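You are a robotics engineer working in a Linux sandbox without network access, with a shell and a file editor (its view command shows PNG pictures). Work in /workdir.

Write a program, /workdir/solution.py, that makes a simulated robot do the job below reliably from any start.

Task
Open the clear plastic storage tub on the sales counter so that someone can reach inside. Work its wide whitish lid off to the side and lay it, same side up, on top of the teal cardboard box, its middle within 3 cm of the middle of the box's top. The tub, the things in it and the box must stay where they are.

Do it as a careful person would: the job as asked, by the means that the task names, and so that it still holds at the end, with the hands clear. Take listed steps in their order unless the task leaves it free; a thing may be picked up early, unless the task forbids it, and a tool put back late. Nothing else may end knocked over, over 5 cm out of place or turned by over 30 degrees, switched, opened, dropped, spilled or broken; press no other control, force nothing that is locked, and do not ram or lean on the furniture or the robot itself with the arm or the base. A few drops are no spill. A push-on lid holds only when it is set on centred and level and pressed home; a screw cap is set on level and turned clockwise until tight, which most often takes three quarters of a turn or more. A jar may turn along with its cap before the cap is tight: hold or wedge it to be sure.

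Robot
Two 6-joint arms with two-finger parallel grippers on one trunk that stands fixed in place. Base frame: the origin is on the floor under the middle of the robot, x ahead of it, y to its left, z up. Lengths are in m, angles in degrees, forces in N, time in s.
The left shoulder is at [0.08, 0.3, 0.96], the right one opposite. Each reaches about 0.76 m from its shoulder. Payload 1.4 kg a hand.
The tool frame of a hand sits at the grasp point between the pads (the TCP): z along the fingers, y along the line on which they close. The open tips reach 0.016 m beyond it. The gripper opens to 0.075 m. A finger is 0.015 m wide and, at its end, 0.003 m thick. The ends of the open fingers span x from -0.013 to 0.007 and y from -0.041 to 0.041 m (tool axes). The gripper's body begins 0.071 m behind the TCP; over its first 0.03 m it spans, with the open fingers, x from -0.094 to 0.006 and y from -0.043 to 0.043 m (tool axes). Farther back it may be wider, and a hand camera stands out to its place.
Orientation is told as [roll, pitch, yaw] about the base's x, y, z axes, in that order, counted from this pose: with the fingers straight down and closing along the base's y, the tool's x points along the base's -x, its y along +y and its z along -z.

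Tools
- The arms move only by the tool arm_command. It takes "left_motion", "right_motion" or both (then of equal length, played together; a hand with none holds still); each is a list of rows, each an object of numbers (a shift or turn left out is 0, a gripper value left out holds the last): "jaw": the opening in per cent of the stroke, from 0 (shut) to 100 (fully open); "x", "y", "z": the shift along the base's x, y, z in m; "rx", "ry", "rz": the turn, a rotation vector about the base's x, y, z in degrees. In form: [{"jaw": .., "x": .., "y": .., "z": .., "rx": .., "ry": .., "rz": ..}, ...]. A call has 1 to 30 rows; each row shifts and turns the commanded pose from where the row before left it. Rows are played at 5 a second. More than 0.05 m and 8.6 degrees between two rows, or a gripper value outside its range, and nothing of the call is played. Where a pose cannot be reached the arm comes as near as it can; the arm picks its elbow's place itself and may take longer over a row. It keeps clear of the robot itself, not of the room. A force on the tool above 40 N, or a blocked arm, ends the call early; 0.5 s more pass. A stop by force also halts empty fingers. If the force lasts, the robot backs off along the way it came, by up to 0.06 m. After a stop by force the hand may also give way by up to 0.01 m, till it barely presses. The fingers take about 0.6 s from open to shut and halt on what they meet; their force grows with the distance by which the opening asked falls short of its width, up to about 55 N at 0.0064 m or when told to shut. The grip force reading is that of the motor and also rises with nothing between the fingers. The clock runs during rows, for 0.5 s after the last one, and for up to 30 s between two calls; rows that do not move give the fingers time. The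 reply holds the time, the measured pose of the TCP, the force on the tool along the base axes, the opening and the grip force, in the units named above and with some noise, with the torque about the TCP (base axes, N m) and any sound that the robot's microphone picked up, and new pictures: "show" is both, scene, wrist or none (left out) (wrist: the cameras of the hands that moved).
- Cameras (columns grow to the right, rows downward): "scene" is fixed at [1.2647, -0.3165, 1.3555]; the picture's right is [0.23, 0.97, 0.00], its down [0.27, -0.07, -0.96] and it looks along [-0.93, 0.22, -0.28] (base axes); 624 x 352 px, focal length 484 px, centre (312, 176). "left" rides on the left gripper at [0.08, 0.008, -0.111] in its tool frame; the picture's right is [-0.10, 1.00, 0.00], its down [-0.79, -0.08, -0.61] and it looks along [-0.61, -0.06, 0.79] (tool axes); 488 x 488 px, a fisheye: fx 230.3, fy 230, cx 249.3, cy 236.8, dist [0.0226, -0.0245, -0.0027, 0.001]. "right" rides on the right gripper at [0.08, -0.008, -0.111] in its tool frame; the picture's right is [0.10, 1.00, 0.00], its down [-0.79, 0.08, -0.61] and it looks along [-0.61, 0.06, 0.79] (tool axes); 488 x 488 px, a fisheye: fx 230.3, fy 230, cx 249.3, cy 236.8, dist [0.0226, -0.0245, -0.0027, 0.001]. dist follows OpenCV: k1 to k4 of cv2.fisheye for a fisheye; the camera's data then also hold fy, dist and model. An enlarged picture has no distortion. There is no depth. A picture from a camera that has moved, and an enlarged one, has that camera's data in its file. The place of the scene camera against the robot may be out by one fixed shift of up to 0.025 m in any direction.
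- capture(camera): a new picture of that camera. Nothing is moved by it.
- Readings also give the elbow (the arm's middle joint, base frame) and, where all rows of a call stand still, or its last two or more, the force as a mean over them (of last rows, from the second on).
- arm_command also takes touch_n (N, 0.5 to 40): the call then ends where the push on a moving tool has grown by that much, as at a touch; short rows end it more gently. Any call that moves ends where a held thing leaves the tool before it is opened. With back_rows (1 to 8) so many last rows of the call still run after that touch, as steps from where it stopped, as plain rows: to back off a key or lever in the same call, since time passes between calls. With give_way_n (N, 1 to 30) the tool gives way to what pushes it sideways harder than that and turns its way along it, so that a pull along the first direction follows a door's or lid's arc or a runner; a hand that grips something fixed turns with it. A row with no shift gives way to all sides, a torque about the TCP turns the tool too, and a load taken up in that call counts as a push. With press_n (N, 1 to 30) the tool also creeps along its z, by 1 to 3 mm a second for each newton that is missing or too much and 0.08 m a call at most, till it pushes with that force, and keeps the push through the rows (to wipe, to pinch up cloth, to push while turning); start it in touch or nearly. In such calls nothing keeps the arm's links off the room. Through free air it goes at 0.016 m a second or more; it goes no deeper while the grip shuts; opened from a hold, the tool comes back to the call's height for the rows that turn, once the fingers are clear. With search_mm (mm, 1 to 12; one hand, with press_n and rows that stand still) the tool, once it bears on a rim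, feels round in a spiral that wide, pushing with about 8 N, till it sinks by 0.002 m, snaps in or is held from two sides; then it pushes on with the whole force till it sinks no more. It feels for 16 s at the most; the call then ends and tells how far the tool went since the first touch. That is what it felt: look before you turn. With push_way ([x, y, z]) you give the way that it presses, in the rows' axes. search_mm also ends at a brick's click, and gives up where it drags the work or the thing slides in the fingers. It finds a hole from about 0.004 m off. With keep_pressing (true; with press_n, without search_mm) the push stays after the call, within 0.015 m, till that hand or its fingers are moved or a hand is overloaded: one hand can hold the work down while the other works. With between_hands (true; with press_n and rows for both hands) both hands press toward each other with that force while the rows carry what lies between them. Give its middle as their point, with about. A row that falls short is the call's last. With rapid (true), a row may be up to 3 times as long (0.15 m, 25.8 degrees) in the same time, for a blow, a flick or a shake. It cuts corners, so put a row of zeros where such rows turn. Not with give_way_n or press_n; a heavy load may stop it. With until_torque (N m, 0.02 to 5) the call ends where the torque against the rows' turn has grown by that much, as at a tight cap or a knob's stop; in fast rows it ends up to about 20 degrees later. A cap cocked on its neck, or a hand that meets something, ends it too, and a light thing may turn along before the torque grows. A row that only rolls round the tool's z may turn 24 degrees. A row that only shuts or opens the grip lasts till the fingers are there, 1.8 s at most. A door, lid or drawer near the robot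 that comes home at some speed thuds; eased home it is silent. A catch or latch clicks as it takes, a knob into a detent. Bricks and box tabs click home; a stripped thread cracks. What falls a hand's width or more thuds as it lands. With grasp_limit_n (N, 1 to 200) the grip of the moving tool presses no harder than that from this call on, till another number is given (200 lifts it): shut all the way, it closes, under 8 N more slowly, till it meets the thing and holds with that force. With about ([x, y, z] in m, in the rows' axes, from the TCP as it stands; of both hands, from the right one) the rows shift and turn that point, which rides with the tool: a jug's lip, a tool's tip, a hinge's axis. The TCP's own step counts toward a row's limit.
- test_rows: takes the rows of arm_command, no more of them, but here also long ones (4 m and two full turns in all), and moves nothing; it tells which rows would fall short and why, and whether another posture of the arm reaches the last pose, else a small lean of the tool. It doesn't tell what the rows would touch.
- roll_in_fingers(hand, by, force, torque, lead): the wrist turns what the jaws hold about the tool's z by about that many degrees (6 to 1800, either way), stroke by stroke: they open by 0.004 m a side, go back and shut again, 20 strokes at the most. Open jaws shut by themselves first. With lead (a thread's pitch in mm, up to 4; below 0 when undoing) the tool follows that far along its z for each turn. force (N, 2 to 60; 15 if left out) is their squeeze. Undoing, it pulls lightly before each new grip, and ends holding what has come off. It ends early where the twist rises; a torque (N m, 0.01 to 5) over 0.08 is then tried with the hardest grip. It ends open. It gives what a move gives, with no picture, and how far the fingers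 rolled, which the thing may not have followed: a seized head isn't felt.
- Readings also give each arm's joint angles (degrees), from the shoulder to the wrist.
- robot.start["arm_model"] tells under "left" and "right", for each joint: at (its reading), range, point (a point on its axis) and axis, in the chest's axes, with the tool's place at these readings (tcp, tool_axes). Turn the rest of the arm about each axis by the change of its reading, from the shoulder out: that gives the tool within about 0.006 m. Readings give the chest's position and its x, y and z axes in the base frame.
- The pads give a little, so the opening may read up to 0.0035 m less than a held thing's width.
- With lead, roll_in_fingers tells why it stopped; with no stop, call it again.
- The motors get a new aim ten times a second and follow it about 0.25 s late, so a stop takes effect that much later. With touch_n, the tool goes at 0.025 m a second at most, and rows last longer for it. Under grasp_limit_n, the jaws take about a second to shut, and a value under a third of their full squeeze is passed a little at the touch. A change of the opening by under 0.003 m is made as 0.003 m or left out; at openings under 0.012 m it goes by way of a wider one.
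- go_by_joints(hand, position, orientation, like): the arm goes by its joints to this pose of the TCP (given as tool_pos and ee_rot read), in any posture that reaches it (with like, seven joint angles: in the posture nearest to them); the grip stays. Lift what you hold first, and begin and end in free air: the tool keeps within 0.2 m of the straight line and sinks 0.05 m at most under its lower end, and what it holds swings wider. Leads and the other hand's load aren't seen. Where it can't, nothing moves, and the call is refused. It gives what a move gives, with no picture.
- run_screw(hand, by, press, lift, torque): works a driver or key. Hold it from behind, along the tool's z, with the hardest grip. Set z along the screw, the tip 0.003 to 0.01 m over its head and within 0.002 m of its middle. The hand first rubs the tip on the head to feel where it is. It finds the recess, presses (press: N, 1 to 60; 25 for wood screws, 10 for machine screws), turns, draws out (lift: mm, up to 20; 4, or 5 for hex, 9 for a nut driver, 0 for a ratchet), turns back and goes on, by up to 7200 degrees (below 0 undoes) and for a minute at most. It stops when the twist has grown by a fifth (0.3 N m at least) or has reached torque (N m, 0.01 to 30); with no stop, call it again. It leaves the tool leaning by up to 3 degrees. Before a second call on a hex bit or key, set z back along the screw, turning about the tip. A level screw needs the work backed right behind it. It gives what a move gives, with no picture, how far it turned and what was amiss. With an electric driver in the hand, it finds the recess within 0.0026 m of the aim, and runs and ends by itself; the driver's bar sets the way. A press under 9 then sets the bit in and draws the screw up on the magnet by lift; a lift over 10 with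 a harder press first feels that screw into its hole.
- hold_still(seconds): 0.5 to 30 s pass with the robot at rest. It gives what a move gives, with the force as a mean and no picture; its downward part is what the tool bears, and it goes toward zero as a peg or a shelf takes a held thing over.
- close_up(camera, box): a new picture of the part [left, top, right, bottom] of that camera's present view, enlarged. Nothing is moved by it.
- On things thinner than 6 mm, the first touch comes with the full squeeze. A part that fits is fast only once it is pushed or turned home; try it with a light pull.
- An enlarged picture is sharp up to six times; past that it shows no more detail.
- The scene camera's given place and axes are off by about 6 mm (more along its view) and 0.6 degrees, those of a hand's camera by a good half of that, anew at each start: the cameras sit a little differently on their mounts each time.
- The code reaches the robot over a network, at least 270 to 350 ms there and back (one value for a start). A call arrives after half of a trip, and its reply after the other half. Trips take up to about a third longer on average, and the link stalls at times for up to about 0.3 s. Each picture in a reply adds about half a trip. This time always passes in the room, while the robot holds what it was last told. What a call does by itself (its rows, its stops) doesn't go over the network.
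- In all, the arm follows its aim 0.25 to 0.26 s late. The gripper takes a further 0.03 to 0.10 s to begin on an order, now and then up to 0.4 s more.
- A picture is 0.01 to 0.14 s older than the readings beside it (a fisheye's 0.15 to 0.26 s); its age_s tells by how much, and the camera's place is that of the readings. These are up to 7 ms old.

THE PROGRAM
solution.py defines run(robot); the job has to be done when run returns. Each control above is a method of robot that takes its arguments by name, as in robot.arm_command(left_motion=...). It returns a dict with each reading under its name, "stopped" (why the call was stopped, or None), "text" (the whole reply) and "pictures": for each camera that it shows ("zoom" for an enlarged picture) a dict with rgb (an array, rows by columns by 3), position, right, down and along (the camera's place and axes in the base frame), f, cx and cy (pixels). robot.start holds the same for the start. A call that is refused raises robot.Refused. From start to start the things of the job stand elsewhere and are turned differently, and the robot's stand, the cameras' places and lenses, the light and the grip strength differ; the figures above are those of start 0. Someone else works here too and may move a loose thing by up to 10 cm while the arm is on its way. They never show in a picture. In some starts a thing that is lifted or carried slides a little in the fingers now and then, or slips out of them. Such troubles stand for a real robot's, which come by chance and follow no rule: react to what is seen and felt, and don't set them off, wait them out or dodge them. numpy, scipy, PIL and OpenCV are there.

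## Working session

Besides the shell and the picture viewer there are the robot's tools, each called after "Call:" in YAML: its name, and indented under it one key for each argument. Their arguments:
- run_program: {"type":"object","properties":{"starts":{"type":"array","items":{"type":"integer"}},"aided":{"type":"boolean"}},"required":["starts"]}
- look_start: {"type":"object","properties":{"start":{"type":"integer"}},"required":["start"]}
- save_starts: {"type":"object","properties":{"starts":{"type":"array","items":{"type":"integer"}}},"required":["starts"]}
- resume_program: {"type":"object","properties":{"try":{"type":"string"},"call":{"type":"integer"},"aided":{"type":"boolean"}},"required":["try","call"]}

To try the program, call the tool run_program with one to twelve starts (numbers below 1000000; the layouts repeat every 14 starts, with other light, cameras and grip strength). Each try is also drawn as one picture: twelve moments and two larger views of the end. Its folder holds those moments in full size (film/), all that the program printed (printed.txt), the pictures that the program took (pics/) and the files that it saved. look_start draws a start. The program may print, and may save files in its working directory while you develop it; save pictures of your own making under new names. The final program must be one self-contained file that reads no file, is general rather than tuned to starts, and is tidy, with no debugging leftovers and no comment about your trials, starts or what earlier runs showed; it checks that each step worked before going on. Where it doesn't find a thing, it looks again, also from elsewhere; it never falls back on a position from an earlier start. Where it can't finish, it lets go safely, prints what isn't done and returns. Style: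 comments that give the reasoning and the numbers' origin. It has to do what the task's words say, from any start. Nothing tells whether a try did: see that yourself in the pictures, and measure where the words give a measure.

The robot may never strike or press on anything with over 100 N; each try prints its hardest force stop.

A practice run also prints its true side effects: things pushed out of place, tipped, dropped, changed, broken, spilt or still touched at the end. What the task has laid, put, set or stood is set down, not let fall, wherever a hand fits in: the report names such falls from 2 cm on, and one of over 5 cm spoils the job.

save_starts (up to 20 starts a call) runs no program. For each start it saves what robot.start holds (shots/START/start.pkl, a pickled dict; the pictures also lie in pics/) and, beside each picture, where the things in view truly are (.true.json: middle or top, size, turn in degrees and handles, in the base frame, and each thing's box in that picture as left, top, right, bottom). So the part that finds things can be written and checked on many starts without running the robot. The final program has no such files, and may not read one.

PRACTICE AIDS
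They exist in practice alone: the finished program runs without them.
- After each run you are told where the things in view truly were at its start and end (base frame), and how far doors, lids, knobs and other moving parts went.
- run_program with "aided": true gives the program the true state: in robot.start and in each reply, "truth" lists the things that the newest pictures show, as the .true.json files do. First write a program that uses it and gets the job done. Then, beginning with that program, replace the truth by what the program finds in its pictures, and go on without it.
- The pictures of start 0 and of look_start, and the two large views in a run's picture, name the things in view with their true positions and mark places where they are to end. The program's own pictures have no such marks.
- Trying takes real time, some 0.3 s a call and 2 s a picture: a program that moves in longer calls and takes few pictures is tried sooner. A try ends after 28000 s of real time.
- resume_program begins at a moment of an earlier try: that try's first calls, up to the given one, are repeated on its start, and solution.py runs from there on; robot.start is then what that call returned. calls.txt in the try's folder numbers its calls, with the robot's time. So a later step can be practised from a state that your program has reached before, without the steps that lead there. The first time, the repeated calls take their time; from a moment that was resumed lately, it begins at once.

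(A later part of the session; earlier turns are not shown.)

```bash
cd /workdir; cat runs/036_start6123/log.txt | head -150
```

```text
[   0.0] capture {'camera': 'scene'} new_scene<look_widely<search<look_around 
[   0.0]    locate lid [624 352] score 0.95 pos [0.5992 0.2065 1.0338] yaw 0.8 tilt 0.8 from-exp [ 49.2 206.5  -1.7]  (1.8s)
[   0.0] close_up {'camera': 'scene', 'box': [152, 214, 454, 352]} look_closely<look_widely<search<look_around 
[   0.0]    locate lid [624 352] score 0.91 pos [0.601  0.2077 1.0349] yaw -0.2 tilt 1.3 from-exp [1.8 1.2 1.2]  (1.8s)
[   0.0] capture {'camera': 'scene'} new_scene<look_widely<search<look_around 
[   0.0]    locate box [624 352] score 0.95 pos [ 0.603  -0.0374  0.9688] yaw 16.0 tilt 0.6 from-exp [ 53.  -37.4  -6.2]  (4.2s)
[   0.0] close_up {'camera': 'scene', 'box': [106, 201, 294, 352]} look_closely<look_widely<search<look_around 
[   0.0]    locate box [624 352] score 0.99 pos [ 0.6046 -0.0347  0.9699] yaw 15.4 tilt 0.9 from-exp [1.6 2.6 1.1]  (2.0s)
[  15.2] l swing<stand_by<hover<align_near<slide_lid n10 d[ 76.  70. 249.] jaw None -> [0.3785, 0.3701, 1.2775] [-0.7, -64.6, -19.0] F [3.7, 1.2, 7.2] gap 0.0749 
[  18.7] l swing<hover<align_near<slide_lid n13 d[ 163. -152. -122.] jaw 0 -> [0.5398, 0.2181, 1.1605] [39.9, -0.4, -99.9] F [-5.1, 1.8, -5.3] gap 0.0 
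[  18.7] capture {'camera': 'left'} view<align_near<slide_lid 
[  18.7] close_up {'camera': 'scene', 'box': [152, 215, 454, 352]} look_closely<still_there<confirm_lid<align_near<slide_lid 
[  18.7]    locate lid [624 352] score 0.90 pos [0.6011 0.2077 1.0351] yaw -0.3 tilt 1.4 from-exp [ 0.1 -0.   0.1]  (1.1s)
[  18.7]    locate lid fish score 0.92 pos [0.5929 0.2086 1.0137] yaw 0.3 tilt 4.7 from-exp [ -8.1   0.8 -21.3]  (1.9s)
[  18.7]    correct left [-5.9 -4.6 15.6] [ 1.7 -5.6 -0.6]
[  25.0] l shift<line<settle<slide_lid n5 d[ 49.  -4. -78.] jaw None -> [0.5904, 0.2134, 1.0816] [33.0, -2.0, -99.4] F [-11.1, 3.0, -5.1] gap 0.0 
[  25.0] close_up {'camera': 'scene', 'box': [152, 215, 454, 352]} look_closely<still_there<confirm_lid<slide_lid 
[  25.0]    locate lid [624 352] score 0.97 pos [0.6003 0.2076 1.0341] yaw 0.6 tilt 0.8 from-exp [-0.7 -0.2 -0.8]  (1.2s)
[  28.2] l shift<line<slide_lid n3 d[ -0.   0. -29.] jaw None -> [0.5911, 0.2126, 1.0551] [29.1, -2.6, -98.9] F [-11.0, 3.2, -6.2] gap 0.0 
[  29.4] l shift<line<slide_lid n1 d[-1.  1. -9.] jaw None -> [0.5898, 0.2158, 1.0416] [25.8, -2.7, -98.7] F [-7.6, 0.9, -3.5] gap 0.0 
[  30.9] l shift<press_down<slide_lid n3 d[ -4.   1. -12.] jaw None -> [0.5942, 0.2151, 1.0509] [30.3, -2.9, -99.0] F [0.5, 0.2, 3.7] gap 0.0 
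[  33.8] l shift<draw_lid<slide_lid n10 d[-58.   0.   0.] jaw None -> [0.5391, 0.2161, 1.0402] [29.1, -2.4, -99.2] F [5.6, -1.4, 3.2] gap 0.0 
[  33.8] close_up {'camera': 'scene', 'box': [173, 211, 468, 352]} look_closely<draw_lid<slide_lid 
[  33.8]    locate lid [624 352] score 0.97 pos [0.5537 0.2097 1.0338] yaw 0.5 tilt 0.8 from-exp [-18.3   1.9  -1.1]  (1.0s)
[  36.6] l shift<draw_lid<slide_lid n2 d[-11.  -2.   0.] jaw None -> [0.5301, 0.2148, 1.0405] [29.1, -2.3, -99.0] F [9.4, -2.4, 6.3] gap 0.0 
[  36.6] close_up {'camera': 'scene', 'box': [189, 208, 479, 352]} look_closely<draw_lid<slide_lid 
[  36.6]    locate lid [624 352] score 0.98 pos [0.5462 0.2081 1.0336] yaw -0.1 tilt 0.8 from-exp [-2.1 -0.7 -0.2]  (1.0s)
[  39.6] l shift<slide_lid n3 d[13. -0. 21.] jaw None -> [0.5302, 0.215, 1.0533] [26.5, -2.5, -98.9] F [-6.8, 0.5, -4.9] gap 0.0 
[  41.0] l shift<slide_lid n3 d[ 0.  0. 50.] jaw None -> [0.5299, 0.2151, 1.1064] [26.6, -2.5, -98.9] F [-4.1, 1.4, -2.6] gap 0.0 
[  44.6] l swing<stand_by n13 d[-150.  155.  173.] jaw None -> [0.3838, 0.3728, 1.2733] [-0.3, -64.9, -19.9] F [1.0, -1.5, -3.2] gap 0.0 
[  44.6] close_up {'camera': 'scene', 'box': [190, 208, 479, 352]} look_closely<still_there<look_at_lid<look_around 
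[  44.6]    locate lid [624 352] score 0.97 pos [0.5447 0.2081 1.0336] yaw 0.1 tilt 0.8 from-exp [-1.6  0.  -0. ]  (1.1s)
[  44.6] capture {'camera': 'scene'} new_scene<is_look_alike<look_at_lid<look_around 
[  44.6] close_up {'camera': 'scene', 'box': [106, 201, 294, 352]} look_closely<still_there<look_at_box<look_around 
[  44.6]    locate box [624 352] score 0.99 pos [ 0.6046 -0.0348  0.9698] yaw 15.3 tilt 0.9 from-exp [-0. -0. -0.]  (1.2s)
[  50.9] r swing<stand_by<hover<align_near<take_lid<move_lid n7 d[ 63.  63. 126.] jaw None -> [0.3, -0.4006, 1.1543] [15.4, -36.4, -35.2] F [-2.8, 1.6, -6.5] gap 0.0749 
[  55.6] r swing<hover<align_near<take_lid<move_lid n19 d[129. 527.  39.] jaw 70 -> [0.426, 0.1251, 1.2047] [80.9, -0.3, -60.4] F [-1.8, -2.6, -0.8] gap 0.053 
[  55.6] capture {'camera': 'right'} view<align_near<take_lid<move_lid 
[  55.6] close_up {'camera': 'scene', 'box': [191, 208, 480, 352]} look_closely<still_there<confirm_lid<align_near<take_lid<move_lid 
[  55.6]    locate lid [624 352] score 0.98 pos [0.5448 0.2083 1.0336] yaw 0.2 tilt 0.7 from-exp [ 0.1  0.2 -0. ]  (1.1s)
[  55.6]    locate lid fish score 0.80 pos [0.5568 0.1944 1.0455] yaw -1.5 tilt 4.3 from-exp [ 12.1 -13.7  11.9]  (2.3s)
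[  55.6]    correct right [-1.  14.5 -3.1] [-1.4  3.3  1.5]
[  61.1] r swing<hover<align_near<take_lid<move_lid n1 d[39.  6.  1.] jaw 70 -> [0.4634, 0.1345, 1.2006] [73.5, -0.4, -61.5] F [-6.2, -6.8, -6.6] gap 0.053 
[  61.1] capture {'camera': 'right'} view<align_near<take_lid<move_lid 
[  61.1] close_up {'camera': 'scene', 'box': [191, 208, 480, 352]} look_closely<still_there<confirm_lid<align_near<take_lid<move_lid 
[  61.1]    locate lid [624 352] score 0.98 pos [0.5448 0.2083 1.0336] yaw 0.2 tilt 0.8 from-exp [ 0.1  0.2 -0. ]  (1.0s)
[  61.1]    locate lid fish score 0.73 pos [0.5452 0.2062 1.0388] yaw 0.5 tilt 2.7 from-exp [ 0.5 -1.9  5.2]  (1.9s)
[  66.5] r swing<hover<align_near<take_lid<move_lid n3 d[-42. -28. -24.] jaw 70 -> [0.429, 0.1091, 1.1728] [92.8, -0.2, -61.6] F [5.4, 5.2, 1.7] gap 0.053 
[  66.5] capture {'camera': 'right'} view<align_near<take_lid<move_lid 
[  66.5] close_up {'camera': 'scene', 'box': [191, 208, 480, 352]} look_closely<still_there<confirm_lid<align_near<take_lid<move_lid 
[  66.5]    locate lid [624 352] score 0.97 pos [0.5448 0.2081 1.0337] yaw 0.1 tilt 0.8 from-exp [0.1 0.  0.1]  (1.0s)
[  66.5]    locate lid fish score 0.84 pos [0.5416 0.2111 1.0315] yaw -0.4 tilt 2.6 from-exp [-3.1  3.  -2.1]  (1.3s)
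[  66.5]    correct right [-4.4  9.9 -7.7] [-1.2  0.1  2. ]
[  66.5] close_up {'camera': 'scene', 'box': [106, 201, 294, 352]} look_closely<still_there<look_at_box<take_lid<move_lid 
[  66.5]    locate box [624 352] score 0.99 pos [ 0.6046 -0.0347  0.9699] yaw 15.3 tilt 0.9 from-exp [0.1 0.1 0. ]  (1.1s)
[  73.4] r shift<line<take_lid<move_lid n4 d[-34. -16. -67.] jaw None -> [0.3952, 0.091, 1.1065] [90.7, 0.4, -61.8] F [3.9, 4.5, 0.8] gap 0.053 
[  73.4] close_up {'camera': 'scene', 'box': [106, 201, 294, 352]} look_closely<still_there<look_at_box<confirm_box<take_lid<move_lid 
[  73.4]    locate box [624 352] score 0.99 pos [ 0.6046 -0.0347  0.9699] yaw 15.4 tilt 0.9 from-exp [-0.1 -0.  -0. ]  (1.2s)
[  76.8] r shift<line<settle<take_lid<move_lid n4 d[ -0.   2. -65.] jaw None -> [0.3934, 0.0914, 1.0484] [91.4, 1.3, -61.7] F [0.2, 0.1, 2.3] gap 0.053 
[  77.9] r shift<line<settle<take_lid<move_lid n1 d[ 1.  2. -7.] jaw None -> [0.3941, 0.092, 1.0417] [91.0, 1.2, -62.2] F [0.1, -1.2, 1.1] gap 0.053 
[  77.9] close_up {'camera': 'scene', 'box': [191, 208, 480, 352]} look_closely<still_there<confirm_lid<take_lid<move_lid 
[  77.9]    locate lid [624 352] score 0.97 pos [0.5448 0.2081 1.0337] yaw 0.1 tilt 0.8 from-exp [0.1 0.  0.1]  (1.1s)
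[  82.0] r shift<line<settle<take_lid<move_lid n8 d[74. 44. -0.] jaw None -> [0.464, 0.1373, 1.04] [91.0, 1.1, -61.8] F [-3.3, -4.0, 0.7] gap 0.053 
[  83.1] r shift<line<settle<take_lid<move_lid n1 d[ 4. -1.  1.] jaw None -> [0.4698, 0.1354, 1.0384] [90.1, 1.0, -61.9] F [-2.9, -2.0, -0.4] gap 0.053 
[  84.4] r set_jaw<take_lid<move_lid n1 d[0. 0. 0.] jaw 30 -> [0.4698, 0.1354, 1.0385] [90.1, 1.0, -62.0] F [-2.9, -2.7, -0.7] gap 0.0229 
[  85.7] r set_jaw<take_lid<move_lid n1 d[0. 0. 0.] jaw 0 -> [0.4699, 0.1353, 1.0399] [90.3, 1.1, -62.0] F [-3.0, -2.5, 0.1] gap 0.0104 
[  88.0] r shift<line<settle<lift_lid<move_lid n7 d[ 0.  0. 63.] jaw None -> [0.4723, 0.1381, 1.078] [87.4, 0.1, -61.9] F [0.3, -0.7, -4.2] gap 0.0104 
[  89.5] r shift<line<settle<lift_lid<move_lid n3 d[-2. -3. 25.] jaw None -> [0.4711, 0.1357, 1.1015] [89.5, 1.0, -61.9] F [0.8, 1.6, -4.3] gap 0.0104 
[  89.5] close_up {'camera': 'scene', 'box': [189, 169, 482, 302]} look_closely<look_at_held_lid<lift_lid<move_lid 
[  89.5]    locate lid [624 352] score 0.96 pos [0.5466 0.2099 1.0929] yaw 0.5 tilt 1.2 from-exp [ 0.6  1.5 -2.7]  (1.2s)
[  89.5] close_up {'camera': 'scene', 'box': [106, 201, 294, 352]} look_closely<still_there<look_at_box<move_lid 
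[  89.5]    locate box [624 352] score 0.99 pos [ 0.6046 -0.0346  0.9699] yaw 15.4 tilt 0.9 from-exp [0.  0.1 0. ]  (1.2s)
[  89.5] close_up {'camera': 'scene', 'box': [155, 219, 450, 352]} look_closely<still_there<look_at_open_tub<move_lid 
[  89.5]    locate rim [624 352] score 0.94 pos [0.5959 0.2029 1.0255] yaw 0.8 tilt 0.7 from-exp [-5.1 -4.9 -4.9]  (1.1s)
[  98.2] r shift<line<settle<set_lid_on_box<move_lid n13 d[  53. -237.    4.] jaw None -> [0.5223, -0.1006, 1.1194] [90.6, 2.5, -67.3] F [4.6, 1.9, -0.3] gap 0.0104 
[  99.2] r shift<line<settle<set_lid_on_box<move_lid n1 d[  1.  -1. -14.] jaw None -> [0.5224, -0.1028, 1.1121] [89.1, 2.3, -66.9] F [0.0, 1.0, 0.6] gap 0.0104 
[ 100.4] r shift<line<settle<set_lid_on_box<move_lid n1 d[ 1.  1. -7.] jaw None -> [0.5232, -0.1026, 1.1035] [88.4, 2.0, -67.0] F [-0.7, 0.9, -0.6] gap 0.0104 
[ 100.4] close_up {'camera': 'scene', 'box': [80, 154, 321, 264]} look_closely<look_at_held_lid<set_lid_on_box<move_lid 
[ 100.4]    locate lid [624 352] score 0.97 pos [ 0.6011 -0.0385  1.0974] yaw -4.1 tilt 1.0 from-exp [-3.  -2.8  4. ]  (1.2s)
[ 100.4] close_up {'camera': 'scene', 'box': [106, 201, 294, 352]} look_closely<still_there<look_at_box<confirm_box<set_lid_on_box<move_lid 
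[ 100.4]    locate box [624 352] score 0.90 pos [ 0.6049 -0.0341  0.9702] yaw 15.1 tilt 1.2 from-exp [0.4 0.5 0.4]  (1.3s)
[ 105.3] r shift<line<settle<set_lid_on_box<move_lid n2 d[ -3.  -1. -32.] jaw None -> [0.5214, -0.103, 1.072] [88.4, 1.2, -66.9] F [2.1, 1.1, 0.9] gap 0.0104 
[ 105.3] close_up {'camera': 'scene', 'box': [83, 168, 323, 284]} look_closely<look_at_held_lid<set_lid_on_box<move_lid 
[ 105.3]    locate lid [624 352] score 0.96 pos [ 0.6003 -0.0382  1.0656] yaw -4.2 tilt 0.6 from-exp [ 1.1  0.5 -0.1]  (1.4s)
[ 105.3] close_up {'camera': 'scene', 'box': [106, 201, 294, 352]} look_closely<still_there<look_at_box<confirm_box<set_lid_on_box<move_lid 
[ 105.3]    locate box [624 352] score 0.88 pos [ 0.6048 -0.0342  0.97  ] yaw 15.3 tilt 1.0 from-exp [0.3 0.4 0.1]  (1.2s)
[ 110.4] r shift<line<lower_lid<set_lid_on_box<move_lid n3 d[ -2.  -1. -24.] jaw None -> [0.5187, -0.1031, 1.047] [88.8, 1.1, -66.5] F [0.8, 1.4, 2.0] gap 0.0104 
[ 111.6] r shift<lower_lid<set_lid_on_box<move_lid n2 d[ 0.  0. -6.] jaw None -> [0.5192, -0.103, 1.0411] [89.0, 1.1, -66.5] F [-1.8, -0.3, 2.0] gap 0.0104 
[ 112.9] r shift<lower_lid<set_lid_on_box<move_lid n2 d[ 0.  0. -6.] jaw None -> [0.5199, -0.1032, 1.0366] [89.1, 1.0, -66.5] F [0.7, 1.1, 1.6] gap 0.0104 
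[ 114.2] r shift<lower_lid<set_lid_on_box<move_lid n2 d[ 0.  0. -6.] jaw None -> [0.5193, -0.1031, 1.0351] [90.1, 0.9, -66.5] F [2.5, 1.8, 1.8] gap 0.0104 
[ 115.4] r shift<lower_lid<set_lid_on_box<move_lid n2 d[ 0.  0. -6.] jaw None -> [0.519, -0.1033, 1.0338] [91.1, 0.7, -66.4] F [0.6, 0.2, 2.6] gap 0.0104 
[ 115.4] close_up {'camera': 'scene', 'box': [86, 188, 324, 304]} look_closely<look_at_held_lid<set_lid_on_box<move_lid 
[ 115.4]    locate lid [624 352] score 0.82 pos [ 0.5873 -0.0539  1.0276] yaw -3.9 tilt 2.2 from-exp [-10.  -16.   -4.4]  (1.3s)
[ 115.4] close_up {'camera': 'scene', 'box': [106, 201, 294, 352]} look_closely<still_there<look_at_box<confirm_box<set_lid_on_box<move_lid 
[ 115.4]    locate box [624 352] score 0.41 pos [ 0.6047 -0.0347  0.9699] yaw 15.2 tilt 0.9 from-exp [ 0.1 -0.1  0. ]  (1.1s)
[ 115.4] capture {'camera': 'scene'} new_scene<look_widely<look_at_box<confirm_box<set_lid_on_box<move_lid 
[ 115.4]    locate box [624 352] score 0.40 pos [ 0.6042 -0.0343  0.9699] yaw 15.9 tilt 0.9 from-exp [-0.4  0.2 -0. ]  (1.2s)
[ 115.4] close_up {'camera': 'scene', 'box': [107, 201, 295, 352]} look_closely<look_widely<look_at_box<confirm_box<set_lid_on_box<move_lid 
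[ 115.4]    locate box [624 352] score 0.41 pos [ 0.6046 -0.0346  0.9699] yaw 15.3 tilt 0.9 from-exp [ 0.4 -0.3  0. ]  (1.2s)
[ 115.4] PRINT Trying again, as the lid has not come down on the box's middle.
[ 124.8] r shift<line<settle<lift_lid<move_lid n8 d[ 0.  0. 71.] jaw None -> [0.5186, -0.1032, 1.0809] [88.0, 1.2, -66.4] F [4.5, 1.2, -3.6] gap 0.0104 
[ 126.3] r shift<line<settle<lift_lid<move_lid n3 d[ 0. -0. 24.] jaw None -> [0.5194, -0.1038, 1.1019] [90.3, 0.5, -66.7] F [0.3, -0.3, -2.9] gap 0.0104 
[ 126.3] close_up {'camera': 'scene', 'box': [86, 153, 321, 256]} look_closely<look_at_held_lid<lift_lid<move_lid 
[ 126.3]    locate lid [624 352] score 0.96 pos [ 0.5977 -0.041   1.0976] yaw -3.9 tilt 1.3 from-exp [ 9.8 13.8  3.1]  (1.1s)
[ 126.3] close_up {'camera': 'scene', 'box': [106, 201, 294, 352]} look_closely<still_there<look_at_box<move_lid 
[ 126.3]    locate box [624 352] score 0.92 pos [ 0.605  -0.0341  0.9703] yaw 15.2 tilt 1.2 from-exp [0.4 0.5 0.4]  (1.1s)
[ 126.3] close_up {'camera': 'scene', 'box': [155, 219, 450, 352]} look_closely<still_there<look_at_open_tub<move_lid 
[ 126.3]    locate rim [624 352] score 0.93 pos [0.5962 0.2032 1.0256] yaw 0.8 tilt 0.8 from-exp [-4.8 -4.5 -4.8]  (0.9s)
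[ 132.1] r shift<line<settle<set_lid_on_box<move_lid n1 d[-0.  3. -0.] jaw None -> [0.52, -0.1026, 1.1037] [89.9, 0.6, -66.7] F [1.7, 0.1, -3.6] gap 0.0104 
[ 132.1] close_up {'camera': 'scene', 'box': [82, 152, 322, 257]} look_closely<look_at_held_lid<set_lid_on_box<move_lid 
[ 132.1]    locate lid [624 352] score 0.98 pos [ 0.5991 -0.0397  1.0995] yaw -4.2 tilt 1.0 from-exp [0.8 0.1 0.8]  (1.2s)
[ 132.1] close_up {'camera': 'scene', 'box': [106, 201, 294, 352]} look_closely<still_there<look_at_box<confirm_box<set_lid_on_box<move_lid 
[ 132.1]    locate box [624 352] score 0.93 pos [ 0.6049 -0.0342  0.9702] yaw 15.2 tilt 1.3 from-exp [0.3 0.4 0.3]  (1.0s)
[ 136.7] r shift<line<settle<set_lid_on_box<move_lid n2 d[  5.   5. -33.] jaw None -> [0.5252, -0.0966, 1.0827] [90.0, 0.8, -67.2] F [0.2, -0.1, -2.7] gap 0.0104 
[ 137.7] r shift<line<settle<set_lid_on_box<move_lid n1 d[ -0.  -1. -12.] jaw None -> [0.5242, -0.0968, 1.0726] [89.1, 0.9, -67.2] F [0.7, -0.4, 2.0] gap 0.0104 
[ 137.7] close_up {'camera': 'scene', 'box': [82, 168, 322, 284]} look_closely<look_at_held_lid<set_lid_on_box<move_lid 
[ 137.7]    locate lid [624 352] score 0.97 pos [ 0.6045 -0.0344  1.0672] yaw -4.6 tilt 0.0 from-exp [0.6 0.2 0.1]  (1.2s)
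[ 137.7] close_up {'camera': 'scene', 'box': [106, 201, 294, 352]} look_closely<still_there<look_at_box<confirm_box<set_lid_on_box<move_lid 
[ 137.7]    locate box [624 352] score 0.87 pos [ 0.6047 -0.0345  0.9698] yaw 15.3 tilt 0.9 from-exp [ 0.1  0.1 -0.1]  (1.1s)
[ 142.6] r shift<line<lower_lid<set_lid_on_box<move_lid n3 d[  0.  -1. -25.] jaw None -> [0.5243, -0.0972, 1.0484] [89.0, 0.9, -66.9] F [0.2, 0.5, 2.5] gap 0.0104 
[ 143.9] r shift<lower_lid<set_lid_on_box<move_lid n2 d[ 0.  0. -6.] jaw None -> [0.5243, -0.0969, 1.0418] [89.0, 0.9, -66.9] F [-0.4, 0.7, 2.5] gap 0.0104 
[ 145.1] r shift<lower_lid<set_lid_on_box<move_lid n2 d[ 0.  0. -6.] jaw None -> [0.5253, -0.0964, 1.0377] [89.1, 0.9, -66.9] F [1.1, -0.1, 2.2] gap 0.0104 
[ 146.4] r shift<lower_lid<set_lid_on_box<move_lid n2 d[ 0.  0. -6.] jaw None -> [0.525, -0.0965, 1.0355] [89.9, 0.8, -66.9] F [0.4, 1.5, 1.9] gap 0.0104 
[ 147.7] r shift<lower_lid<set_lid_on_box<move_lid n2 d[ 0.  0. -6.] jaw None -> [0.5254, -0.0961, 1.034] [90.9, 1.0, -66.9] F [0.3, 0.2, 2.2] gap 0.0104 
[ 147.7] close_up {'camera': 'scene', 'box': [82, 189, 322, 307]} look_closely<look_at_held_lid<set_lid_on_box<move_lid 
[ 147.7]    locate lid [624 352] score 0.82 pos [ 0.5964 -0.0456  1.0279] yaw -4.4 tilt 1.7 from-exp [ -8.9 -12.3  -3.8]  (1.3s)
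[ 147.7] close_up {'camera': 'scene', 'box': [106, 201, 294, 352]} look_closely<still_there<look_at_box<confirm_box<set_lid_on_box<move_lid 
[ 147.7]    locate box [624 352] score 0.40 pos [ 0.6046 -0.0346  0.9699] yaw 15.4 tilt 0.9 from-exp [ 0.1  0.  -0. ]  (1.1s)
[ 147.7] capture {'camera': 'scene'} new_scene<look_widely<look_at_box<confirm_box<set_lid_on_box<move_lid 
[ 147.7]    locate box [624 352] score 0.38 pos [ 0.6042 -0.0341  0.9699] yaw 16.0 tilt 0.9 from-exp [-0.4  0.4 -0. ]  (1.3s)
[ 147.7] close_up {'camera': 'scene', 'box': [107, 201, 295, 352]} look_closely<look_widely<look_at_box<confirm_box<set_lid_on_box<move_lid 
[ 147.7]    locate box [624 352] score 0.39 pos [ 0.6046 -0.0344  0.9699] yaw 15.3 tilt 0.9 from-exp [ 0.4 -0.3  0. ]  (1.2s)
[ 156.1] r set_jaw<let_go<move_lid n1 d[0. 0. 0.] jaw 22 -> [0.5253, -0.0965, 1.0339] [90.9, 1.0, -66.9] F [-0.5, -0.4, 1.7] gap 0.0164 
[ 157.6] r set_jaw<let_go<move_lid n1 d[0. 0. 0.] jaw 95 -> [0.5252, -0.0962, 1.0338] [90.9, 1.0, -66.9] F [0.2, 0.1, 1.2] gap 0.0712 
[ 158.6] r shift<line<let_go<move_lid n1 d[0. 0. 6.] jaw None -> [0.5248, -0.0961, 1.0307] [90.0, 1.1, -66.9] F [2.9, 0.7, -2.2] gap 0.0712 
[ 161.1] r shift<line<let_go<move_lid n8 d[-85. -40.   9.] jaw None -> [0.4417, -0.1343, 1.0447] [91.4, 0.9, -67.0] F [4.8, 2.2, -0.1] gap 0.0712 
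[ 163.1] r shift<let_go<move_lid n6 d[  0.   0. 103.] jaw None -> [0.4395, -0.1364, 1.1413] [90.9, 1.0, -66.8] F [-0.8, -0.4, -2.8] gap 0.0712 
[ 166.6] r swing<stand_by n13 d[-139. -263.   19.] jaw None -> [0.3012, -0.3994, 1.1654] [16.5, -37.2, -35.8] F [-1.0, 4.9, -6.8] gap 0.0712 
[ 166.6] close_up {'camera': 'scene', 'box': [85, 185, 321, 307]} look_closely<still_there<look_at_lid<look_around 
[ 166.6]    locate lid [624 352] score 0.85 pos [ 0.5964 -0.0463  1.0267] yaw -4.4 tilt 0.7 from-exp [ 0.1 -0.7 -3.7]  (1.1s)
[ 166.6] close_up {'camera': 'scene', 'box': [106, 201, 294, 352]} look_closely<still_there<look_at_box<look_around 
[ 166.6]    locate box [624 352] score 0.38 pos [ 0.6047 -0.0347  0.9699] yaw 15.2 tilt 0.9 from-exp [ 0.1 -0.1  0. ]  (1.2s)
[ 166.6] capture {'camera': 'scene'} new_scene<look_widely<look_at_box<look_around 
[ 166.6]    locate box [624 352] score 0.36 pos [ 0.6042 -0.0343  0.9699] yaw 15.9 tilt 0.9 from-exp [-0.4  0.3 -0. ]  (1.2s)
[ 166.6] close_up {'camera': 'scene', 'box': [107, 201, 295, 352]} look_closely<look_widely<look_at_box<look_around 
[ 166.6]    locate box [624 352] score 0.38 pos [ 0.6047 -0.0347  0.9699] yaw 15.1 tilt 0.9 from-exp [ 0.5 -0.5  0. ]  (1.2s)
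[ 166.6] close_up {'camera': 'scene', 'box': [155, 219, 450, 352]} look_closely<still_there<look_at_open_tub<look_around 
[ 166.6]    locate rim [624 352] score 0.95 pos [0.5963 0.2034 1.0257] yaw 0.8 tilt 0.8 from-exp [-4.7 -4.4 -4.7]  (0.9s)
[ 166.6] PRINT Done: the lid lies on the box, 3 mm from its middle.
```

```bash
cd /workdir; cat dev/part1.py
```

```text
"""Open the storage tub: take its lid off and lay it on the teal box.

The lid is far wider than the jaws and stands out only 3 mm over the tub, so it
cannot be gripped as it lies. Therefore:

1. The left fingertips press on the lid's middle and draw it off to the side,
   until it overhangs the tub.
2. The right hand, fingers level, takes the overhang by its two faces.
3. It carries the lid over the box, sets it down, lets go and backs away.

Things are found by fitting their known shapes to the edges in a picture. All
places are kept as the scene camera sees them: its own error is then the same
for lid and box and drops out. Each hand learns how its readings differ from
that frame by looking at the lid with its own camera. Before each step the
program looks afresh and picks the step from what it sees, so a thing that was
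moved, or a step that failed, is simply dealt with in the next round.

Lengths are in m, angles in degrees.
"""

from collections import namedtuple
from itertools import product

import cv2
import numpy as np
from scipy.spatial.transform import Rotation


class Trouble(Exception):
    """A step did not work out."""


def ask(robot, control, **arguments):
    """Call one of the robot's controls; a refusal is a trouble like any other."""
    try:
        return getattr(robot, control)(**arguments)
    except robot.Refused as refusal:
        raise Trouble(f"{control} was refused ({refusal})") from refusal


# ------------------------------------------------------------------ geometry

AXES = np.eye(3)
UP = AXES[2]


def norm(vectors):
    return np.linalg.norm(vectors, axis=-1)


def unit(vectors):
    return vectors / (norm(vectors)[..., None] + 1e-12)


def flat(vector):
    return vector * (1, 1, 0)


def turn(rotation_vector):
    return Rotation.from_rotvec(rotation_vector, degrees=True).as_matrix()


def turn_of(matrix):
    return Rotation.from_matrix(matrix).as_rotvec(degrees=True)


def about_up(angle):
    return turn(angle * UP)


def heading(vector):
    return np.degrees(np.arctan2(vector[1], vector[0]))


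def wrap(angle):
    return (angle + 180) % 360 - 180


def ramp(value, low, high):
    return np.clip((value - low) / (high - low), 0, 1)


def lattice(reach, step):
    """The points of a grid that goes out from zero by reach[i] along axis i."""
    counts = [int(r / step + 1e-6) for r in reach]
    axes = [np.arange(-n, n + 1) * step for n in counts]
    return np.stack(np.meshgrid(*axes), -1).reshape(-1, len(reach))


class Pose:
    """A place and a rotation; a @ b takes b out of a's frame."""

    def __init__(self, pos, rot=AXES):
        self.pos, self.rot = np.array(pos, float), rot

    def __matmul__(self, other):
        return Pose(self.carry(other.pos), self.rot @ other.rot)

    def carry(self, points):
        return self.pos + points @ self.rot.T

    def inverse(self):
        return Pose(-self.pos @ self.rot, self.rot.T)

    def moved(self, shift):
        return Pose(self.pos + shift, self.rot)

    @property
    def yaw(self):
        return heading(self.rot[:, 0])

    @property
    def tilt(self):
        return np.degrees(np.arccos(min(1.0, self.rot[2, 2])))


# ---------------------------------------------------------------- the things

# Each thing is a block with rounded edges; these are their measured sizes. sure is the share
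# of its edges that a fit must meet. A misplaced lid can still meet two of its four sides; the
# box's colour is its own, and clutter may hide its foot, so less will do there.
Kind = namedtuple("Kind", "name size rounding sure", defaults=(0, 1))
LID = Kind("lid", np.array([0.206, 0.216, 0.011]), 0.004, 0.62)
BOX = Kind("box", np.array([0.110, 0.170, 0.110]), 0.0015, 0.45)
TUB = Kind("tub", np.array([0.200, 0.210, 0.110]), 0.020)
# Of the clear tub only the rim, a thin bright line, shows well enough to be fitted.
RIM = Kind("rim", np.array([0.200, 0.210, 0.002]), 0.001, 0.72)
LABEL_HEIGHT = 0.030  # a white label covers the foot of the box's two ends
COUNTER = 0.92  # height of the counter's top
LID_LIFT = (TUB.size[2] + LID.size[2]) / 2  # lid's middle over tub's or box's

# A block's twelve edges, each as its direction and the normals of its faces.
EDGES = np.array([(AXES[k], i * AXES[k - 2], j * AXES[k - 1])
                  for k, i, j in product(range(3), (-1, 1), (-1, 1))])


class Thing(Pose):
    """A block at a pose. score tells how well a picture from eye bore it out (up to 1);
    a pose that is only reckoned has none."""

    def __init__(self, kind, pose, score=0.0, eye=None):
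        super().__init__(pose.pos, pose.rot)
        self.kind, self.score, self.eye = kind, score, eye

    def at_height(self, height):
        """Slid along the line of sight to a known height. Its distance, when told only by
        its size in the picture, is out by 1 cm for each pixel in a hundred."""
        ray = self.pos + self.kind.size[2] / 2 * UP - self.eye
        slid = self.moved(ray * (height - self.pos[2]) / ray[2])
        return Thing(self.kind, slid, self.score, self.eye)

    def corners(self):
        return self.carry(np.array(list(product((-0.5, 0.5), repeat=3))) * self.kind.size)

    def hides(self, eye, points):
        """Which points lie behind it, or within 5 mm of that."""
        start, ray = (eye - self.pos) @ self.rot, (points - eye) @ self.rot + 1e-12
        half = self.kind.size / 2 + 0.005
        a, b = (-half - start) / ray, (half - start) / ray
        enters, leaves = np.minimum(a, b).max(-1), np.maximum(a, b).min(-1)
        return (enters < leaves) & (enters < 1) & (leaves > 0)

    def gap(self, points):
        """Seen from above, its least distance from the points; below 0 inside."""
        out = np.abs((points - self.pos) @ about_up(self.yaw))[..., :2] - self.kind.size[:2] / 2
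        return np.min(norm(np.maximum(out, 0)) + np.minimum(out.max(-1), 0))


def tub_under(top):
    """The tub on which a lid, or its rim, would sit squarely."""
    lift = (TUB.size[2] + top.kind.size[2]) / 2
    return Thing(TUB, Pose(top.pos - lift * UP, about_up(top.yaw)))


def rim_of(tub):
    return Thing(RIM, tub.moved((TUB.size[2] + RIM.size[2]) / 2 * UP))


# -------------------------------------------------------------------- seeing

def colour_cast(rgb):
    """Green over red of what is grey. Most of a room is warmer than grey and little of it
    greener, so the greys come near the top of the picture's ratios."""
    exposed = rgb[(rgb.min(-1) > 20) & (rgb.max(-1) < 250)]
    return np.percentile(exposed[:, 1] / exposed[:, 0], 85) if len(exposed) else 1.0


class View:
    """A picture and its camera. correction moves the camera to where it truly is;
    whole is the view of which this one is an enlarged part."""

    def __init__(self, picture, correction=Pose((0, 0, 0)), whole=None):
        self.rgb = cv2.GaussianBlur(np.asarray(picture["rgb"], np.float32), (0, 0), 0.7)
        self.size = np.array(self.rgb.shape[1::-1])
        self.eye = correction.carry(np.array(picture["position"]))
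        self.axes = np.array([picture[k] for k in ("right", "down", "along")]) @ correction.rot.T
        self.focal = np.array([picture["f"], picture.get("fy", picture["f"])])
        self.middle = np.array([picture["cx"], picture["cy"]]) - 0.5
        self.fisheye = picture["dist"] if picture.get("model") == "fisheye" else None
        self.cast = whole.cast if whole else colour_cast(self.rgb)

    def project(self, points):
        p = (points - self.eye) @ self.axes.T
        if self.fisheye is None:
            return p[..., :2] / np.maximum(p[..., 2:], 1e-3) * self.focal + self.middle
        angle = np.minimum(np.arctan2(norm(p[..., :2]), p[..., 2]), 1.5)[..., None]
        radius = angle * np.polyval([*self.fisheye[::-1], 1], angle ** 2)
        return unit(p[..., :2]) * radius * self.focal + self.middle

    def shows(self, pixels):
        inside = ((pixels > 2) & (pixels < self.size - 3)).all(-1)
        if self.fisheye is not None:  # its picture is a disc of about 62 degrees
            inside &= norm(pixels - self.middle) < 1.08 * self.focal[0]
        return inside

    def hidden(self, points, things):
        return np.any([np.zeros(points.shape[:-1], bool)]
                      + [thing.hides(self.eye, points) for thing in things], axis=0)

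    def pixels_per_m(self, points):
        return self.focal[0] / norm(points - self.eye)

    def colour(self, pixels):
        row = np.asarray(pixels, np.float32).reshape(-1, 2)
        sheet = np.resize(row, (len(row) // 1024 + 1, 1024, 2))  # remap limits a side's length
        rgb = cv2.remap(self.rgb, sheet, None, cv2.INTER_LINEAR, borderMode=cv2.BORDER_REPLICATE)
        return rgb.reshape(-1, 3)[:len(row)].reshape(*pixels.shape[:-1], 3)

    def outward(self, points, directions, middles):
        """In the picture, the direction across each edge and away from the thing's middle."""
        pixels = self.project(points)
        across = unit(self.project(points + 0.002 * directions) - pixels)[:, ::-1] * (-1, 1)
        return across * np.sign((across * (pixels - self.project(middles))).sum(1) + 1e-9)[:, None]


def white(rgb):
    """The weakest channel: high on lid and tub, low on the brown counter, last to saturate."""
    return rgb.min(-1)


def teal(rgb, view):
    """0 to 1 by the lead of green over red: 0.11 or more on the box, in shade as in full light,
    about 0 on grey and white, less on wood. The bounds on blue keep out pure greens and blues."""
    r, g, b = np.moveaxis(rgb * np.float32((view.cast, 1, 1)), -1, 0)
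    return ramp((g - r) / (g + r + 12), 0.05, 0.14) * (0.5 * g < b) * (b < 1.25 * g + 4)


def edge_points(kind, spacing):
    """Points on the axes of the rounded edges that show well, and their edges' numbers."""
    half = kind.size / 2 - kind.rounding
    points, numbers = [], []
    for number, (along, a, b) in enumerate(EDGES):
        middle, length = (a + b) * half, 2 * half @ along
        # The lid's underside fades into the tub, and a closed tub's top is under the lid.
        if kind is LID and middle[2] < 0 or kind is TUB and middle[2] > 0:
            continue
        # The lid's short upright corners tell its distance, so they count as 4 cm of edge.
        count = int(max(length, 0.04) / spacing)
        for share in (np.arange(count) + 0.5) / count - 0.5:
            point = middle + 0.94 * share * length * along
            if kind is RIM and (half - np.abs(point))[:2].max() < 0.013:  # its corners are round
                continue
            if kind is BOX and not along[1]:  # on its ends the teal stops at the label
                point[2] = max(point[2], LABEL_HEIGHT - half[2])
            points.append(point)
            numbers.append(number)
    return np.array(points), np.array(numbers)


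def sight(kind, points, numbers, eye):
    """For an eye in the thing's frame: which edge points are on the outline, which on a
    crease between two faces in view, and where on the rounding each of them shows."""
    along, a, b = np.moveaxis(EDGES[numbers], 1, 0)
    ray = eye[..., None, :] - points
    on_a, on_b = (ray * a).sum(-1), (ray * b).sum(-1)
    outline = (on_a > 0) != (on_b > 0)
    crease = (on_a > 0) & (on_b > 0) & ((kind is BOX) | (kind is LID) & (along[:, 2] == 0))
    grazed = np.abs(on_b)[..., None] * a + np.abs(on_a)[..., None] * b
    normals = unit(np.where(crease[..., None], a + b, grazed))
    return outline, crease, points + kind.rounding * normals


def standing_out(view, kind, places, rot, others):
    """For each place, how well the thing would stand out from what is around it (up to 1)."""
    points, numbers = edge_points(kind, 0.03)
    outline, crease, shown = sight(kind, points, numbers, (view.eye - places) @ rot)
    place, point = np.nonzero(outline | crease & (kind is LID))
    spots = places[place] + shown[place, point] @ rot.T
    pixels = view.project(spots)
    step = view.outward(spots, EDGES[numbers[point], 0] @ rot.T, places[place])
    step *= 0.007 * view.pixels_per_m(spots)[:, None]  # just over half a step of the grid
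    inner, outer = view.colour(pixels - step), view.colour(pixels + step)
    if kind is BOX:
        contrast = teal(inner, view) - teal(outer, view)
    else:
        contrast = np.clip(4 * (white(inner) - white(outer)) / (white(inner) + 20), -1, 1)
    contrast[view.hidden(spots, others) | ~view.shows(pixels)] = 0.3  # neither for nor against
    counts = np.maximum(np.bincount(place, minlength=len(places)), 1)
    return np.bincount(place, contrast, len(places)) / counts


def coloured_right(view, kind, places, others):
    """Whether the thing's top, at each of the places, would have its colour."""
    # Nine spots near enough to the middle to lie on the top however the thing is turned.
    top = np.c_[0.28 * kind.size[0] * lattice((1, 1), 1), np.full(9, kind.size[2] / 2)]
    spots = places[:, None] + top
    pixels = view.project(spots)
    rgb = view.colour(pixels)
    if kind is BOX:
        right = teal(rgb, view) > 0.5
    elif kind is LID:  # bright, pale and even
        shade = white(rgb)
        usual = np.median(shade, axis=1, keepdims=True)
        right = (shade > 70) & (shade > 0.55 * rgb.max(-1)) & (np.abs(shade - usual) < 0.2 * usual)
    else:
        right = True
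    return ((right | view.hidden(spots, others)).mean(1) > 0.7) & view.shows(pixels[:, 4])


def hollow(view, lid):
    """Whether a seeming lid is only the open tub, whose rim has the same outline. A lid's top
    is 1.4 or more times as bright as what is below its near edges, the tub's inside 1.2 at most."""
    points, numbers = edge_points(LID, 0.01)
    near = points[sight(LID, points, numbers, lid.inverse().carry(view.eye))[1]]
    top = view.project(lid.carry(near * (0.8, 0.8, 1)))
    below = view.project(lid.carry(near) - 0.02 * UP)
    ratios = (white(view.colour(top)) / (white(view.colour(below)) + 1))[view.shows(below)]
    return len(ratios) > 0 and np.median(ratios) < 1.27


def edge_strength(view, kind, lines, across, crease):
    """How much each pixel on the lines (run from inside outward) looks like the thing's edge.
    across is half an edge's blur, in pixels. 1 or more is a clear edge."""
    along = unit(across)[..., ::-1] * (-1.5, 1.5)

    def beside(steps):
        return np.mean([view.colour(lines + steps * across + k * along) for k in (-1, 0, 1)], 0)

    inner, outer = beside(-1), beside(1)
    if kind is BOX:
        within, beyond = teal(beside(-3), view), teal(beside(3), view)
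        step = norm(inner - outer) / 30  # 30 levels of 255 are well over the cameras' grain
        return step * np.where(crease, 2 * within * beyond, within - beyond)
    top = np.maximum.accumulate(white(beside(-6)), axis=1) + 1
    drop = 10 * (white(inner) - white(outer)) / (top + 20)  # a tenth darker is a clear edge
    # On a near edge the lid darkens in stages; only the first, off its top, is wanted.
    return drop * np.where(crease, ramp(white(inner) / top, 0.78, 0.93), 1)


def fit(view, guess, expected, spread, others):
    """Pull a guess onto the edges in the picture, by least squares in ever narrower bands."""
    kind = expected.kind
    points, numbers = edge_points(kind, 0.008)
    # Unknowns: shift and turn from the expected pose, and for each of the lid's near edges
    # the height at which its shading sets in (it varies with the light, by about 1.2 mm).
    state = np.r_[guess.pos - expected.pos, turn_of(guess.rot @ expected.rot.T), np.zeros(12)]
    prior = np.r_[spread.x, spread.y, spread.z, spread.tilt, spread.tilt, spread.yaw,
                  np.full(12, 0.0012)] ** -2.0
    steps = np.linspace(-1, 1, 41)
    # The widest band is a step of the search grid. It opens twice, since sides that were
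    # out of its reach at first come within it once the others have been met.
    for band in np.array([12, 9, 7, 5, 12, 9, 7, 5, 4, 3, 3]) / 1000:
        pose = Pose(expected.pos + state[:3], turn(state[3:6]) @ expected.rot)
        outline, crease, shown = sight(kind, points, numbers, pose.inverse().carry(view.eye))
        used = outline | crease
        shaded = np.eye(12)[numbers[used]] * (crease[used, None] & (kind is LID))
        spots = pose.carry(shown[used]) + np.outer(shaded @ state[6:], UP)
        pixels, scale = view.project(spots), view.pixels_per_m(spots)
        across = view.outward(spots, EDGES[numbers[used], 0] @ pose.rot.T, pose.pos)
        seen = view.shows(pixels) & ~view.hidden(spots, others)

        # Across each edge, take the strongest peak, near ones first.
        span = np.maximum(band * scale, 2.0)
        lines = pixels[:, None] + np.outer(span, steps)[..., None] * across[:, None]
        grain = np.maximum(1, scale / 1000)  # an edge is as sharp as a pixel or a millimetre
        blur = 0.8 * grain[:, None] * across
        strength = edge_strength(view, kind, lines, blur[:, None], crease[used, None])
        peaks = strength[:, 1:-1]
        peaks = peaks * (peaks >= np.maximum(strength[:, :-2], strength[:, 2:]))
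        best = np.argmax(peaks * np.exp(-0.8 * steps[1:-1] ** 2), axis=1)
        trust = np.clip(peaks[np.arange(len(best)), best], 0, 1) * seen
        miss = span * steps[best + 1]

        moves = [*AXES, *(np.radians(np.cross(axis, spots - pose.pos)) for axis in AXES)]
        slopes = np.transpose([((view.project(spots + 1e-4 * move) - pixels) * across).sum(1) * 1e4
                               for move in moves])
        slopes = np.c_[slopes, shaded * slopes[:, 2:3]]
        change = np.zeros(len(state))
        for share in (0.6, 0.4, 0.3, 0.25):  # points that disagree with the rest fade out
            weight = trust / (1 + ((miss - slopes @ change) / (share * span)) ** 2) ** 2
            change = np.linalg.solve(slopes.T @ (weight[:, None] * slopes) + np.diag(prior),
                                     slopes.T @ (weight * miss) - prior * state)
        state += change

    # The share of the edges in view that were met, less a little for an unlikely pose.
    # With under 40 % of them in view it is marked down: one corner proves nothing.
    met = (trust > 0.2) * np.exp(-0.5 * ((miss - slopes @ change) / grain) ** 2)
    score = met.sum() / max(seen.sum(), 0.4 * len(seen), 1)
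    score -= 0.03 * np.log1p(prior @ state ** 2 / 4)
    pose = Pose(expected.pos + state[:3], turn(state[3:6]) @ expected.rot)
    return Thing(kind, pose, score, view.eye)


# How far a thing may be from where it is expected (standard deviations).
Spread = namedtuple("Spread", "x y z tilt yaw")


def locate(view, expected, spread, others=()):
    """The likely poses of a thing, the best first. others may stand in front of it."""
    kind = expected.kind
    # A grid of 12 mm and 7 degrees at most brings every edge within the fit's widest band.
    step = 0.008 if max(spread[:3]) < 0.015 else 0.012
    places = expected.pos + lattice(3 * np.array(spread[:3]), step)
    places = places[coloured_right(view, kind, places, others)]
    guesses = [expected]
    if len(places):
        rots = [turn([*tilt, 0]) @ about_up(yaw) @ expected.rot
                for tilt in lattice([2 * spread.tilt] * 2, 5)
                for yaw in lattice([min(2.5 * spread.yaw, 90)], 7)[:, 0]]
        contrast = np.array([standing_out(view, kind, places, rot, others) for rot in rots])
        ranks = np.argsort(-contrast, axis=None)[:3000]
        spots, turns = places[ranks % len(places)], ranks // len(places)
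        # Some guesses far apart, against look-alikes; then some close by, against false edges.
        apart = np.array([[norm(turn_of(a @ b.T)) for b in rots] for a in rots])
        chosen = [0]
        for distance, angle in [(3.5 * step, 20)] * 5 + [(1.2 * step, 6)] * 8:
            alike = norm(spots[:, None] - spots[chosen]) < distance
            alike &= apart[turns][:, turns[chosen]] < angle
            chosen += list(np.nonzero(~alike.any(1))[0][:1])
        guesses += [Pose(spots[k], rots[turns[k]]) for k in chosen]
    things = [fit(view, guess, expected, spread, others) for guess in guesses]
    # One side of the best may still have caught on a false edge: jog it each way.
    best = max(things, key=lambda thing: thing.score)
    things += [fit(view, best.moved(0.014 * way), expected, spread, others)
               for way in (*AXES, *-AXES)]
    return sorted(things, key=lambda thing: -thing.score)
```

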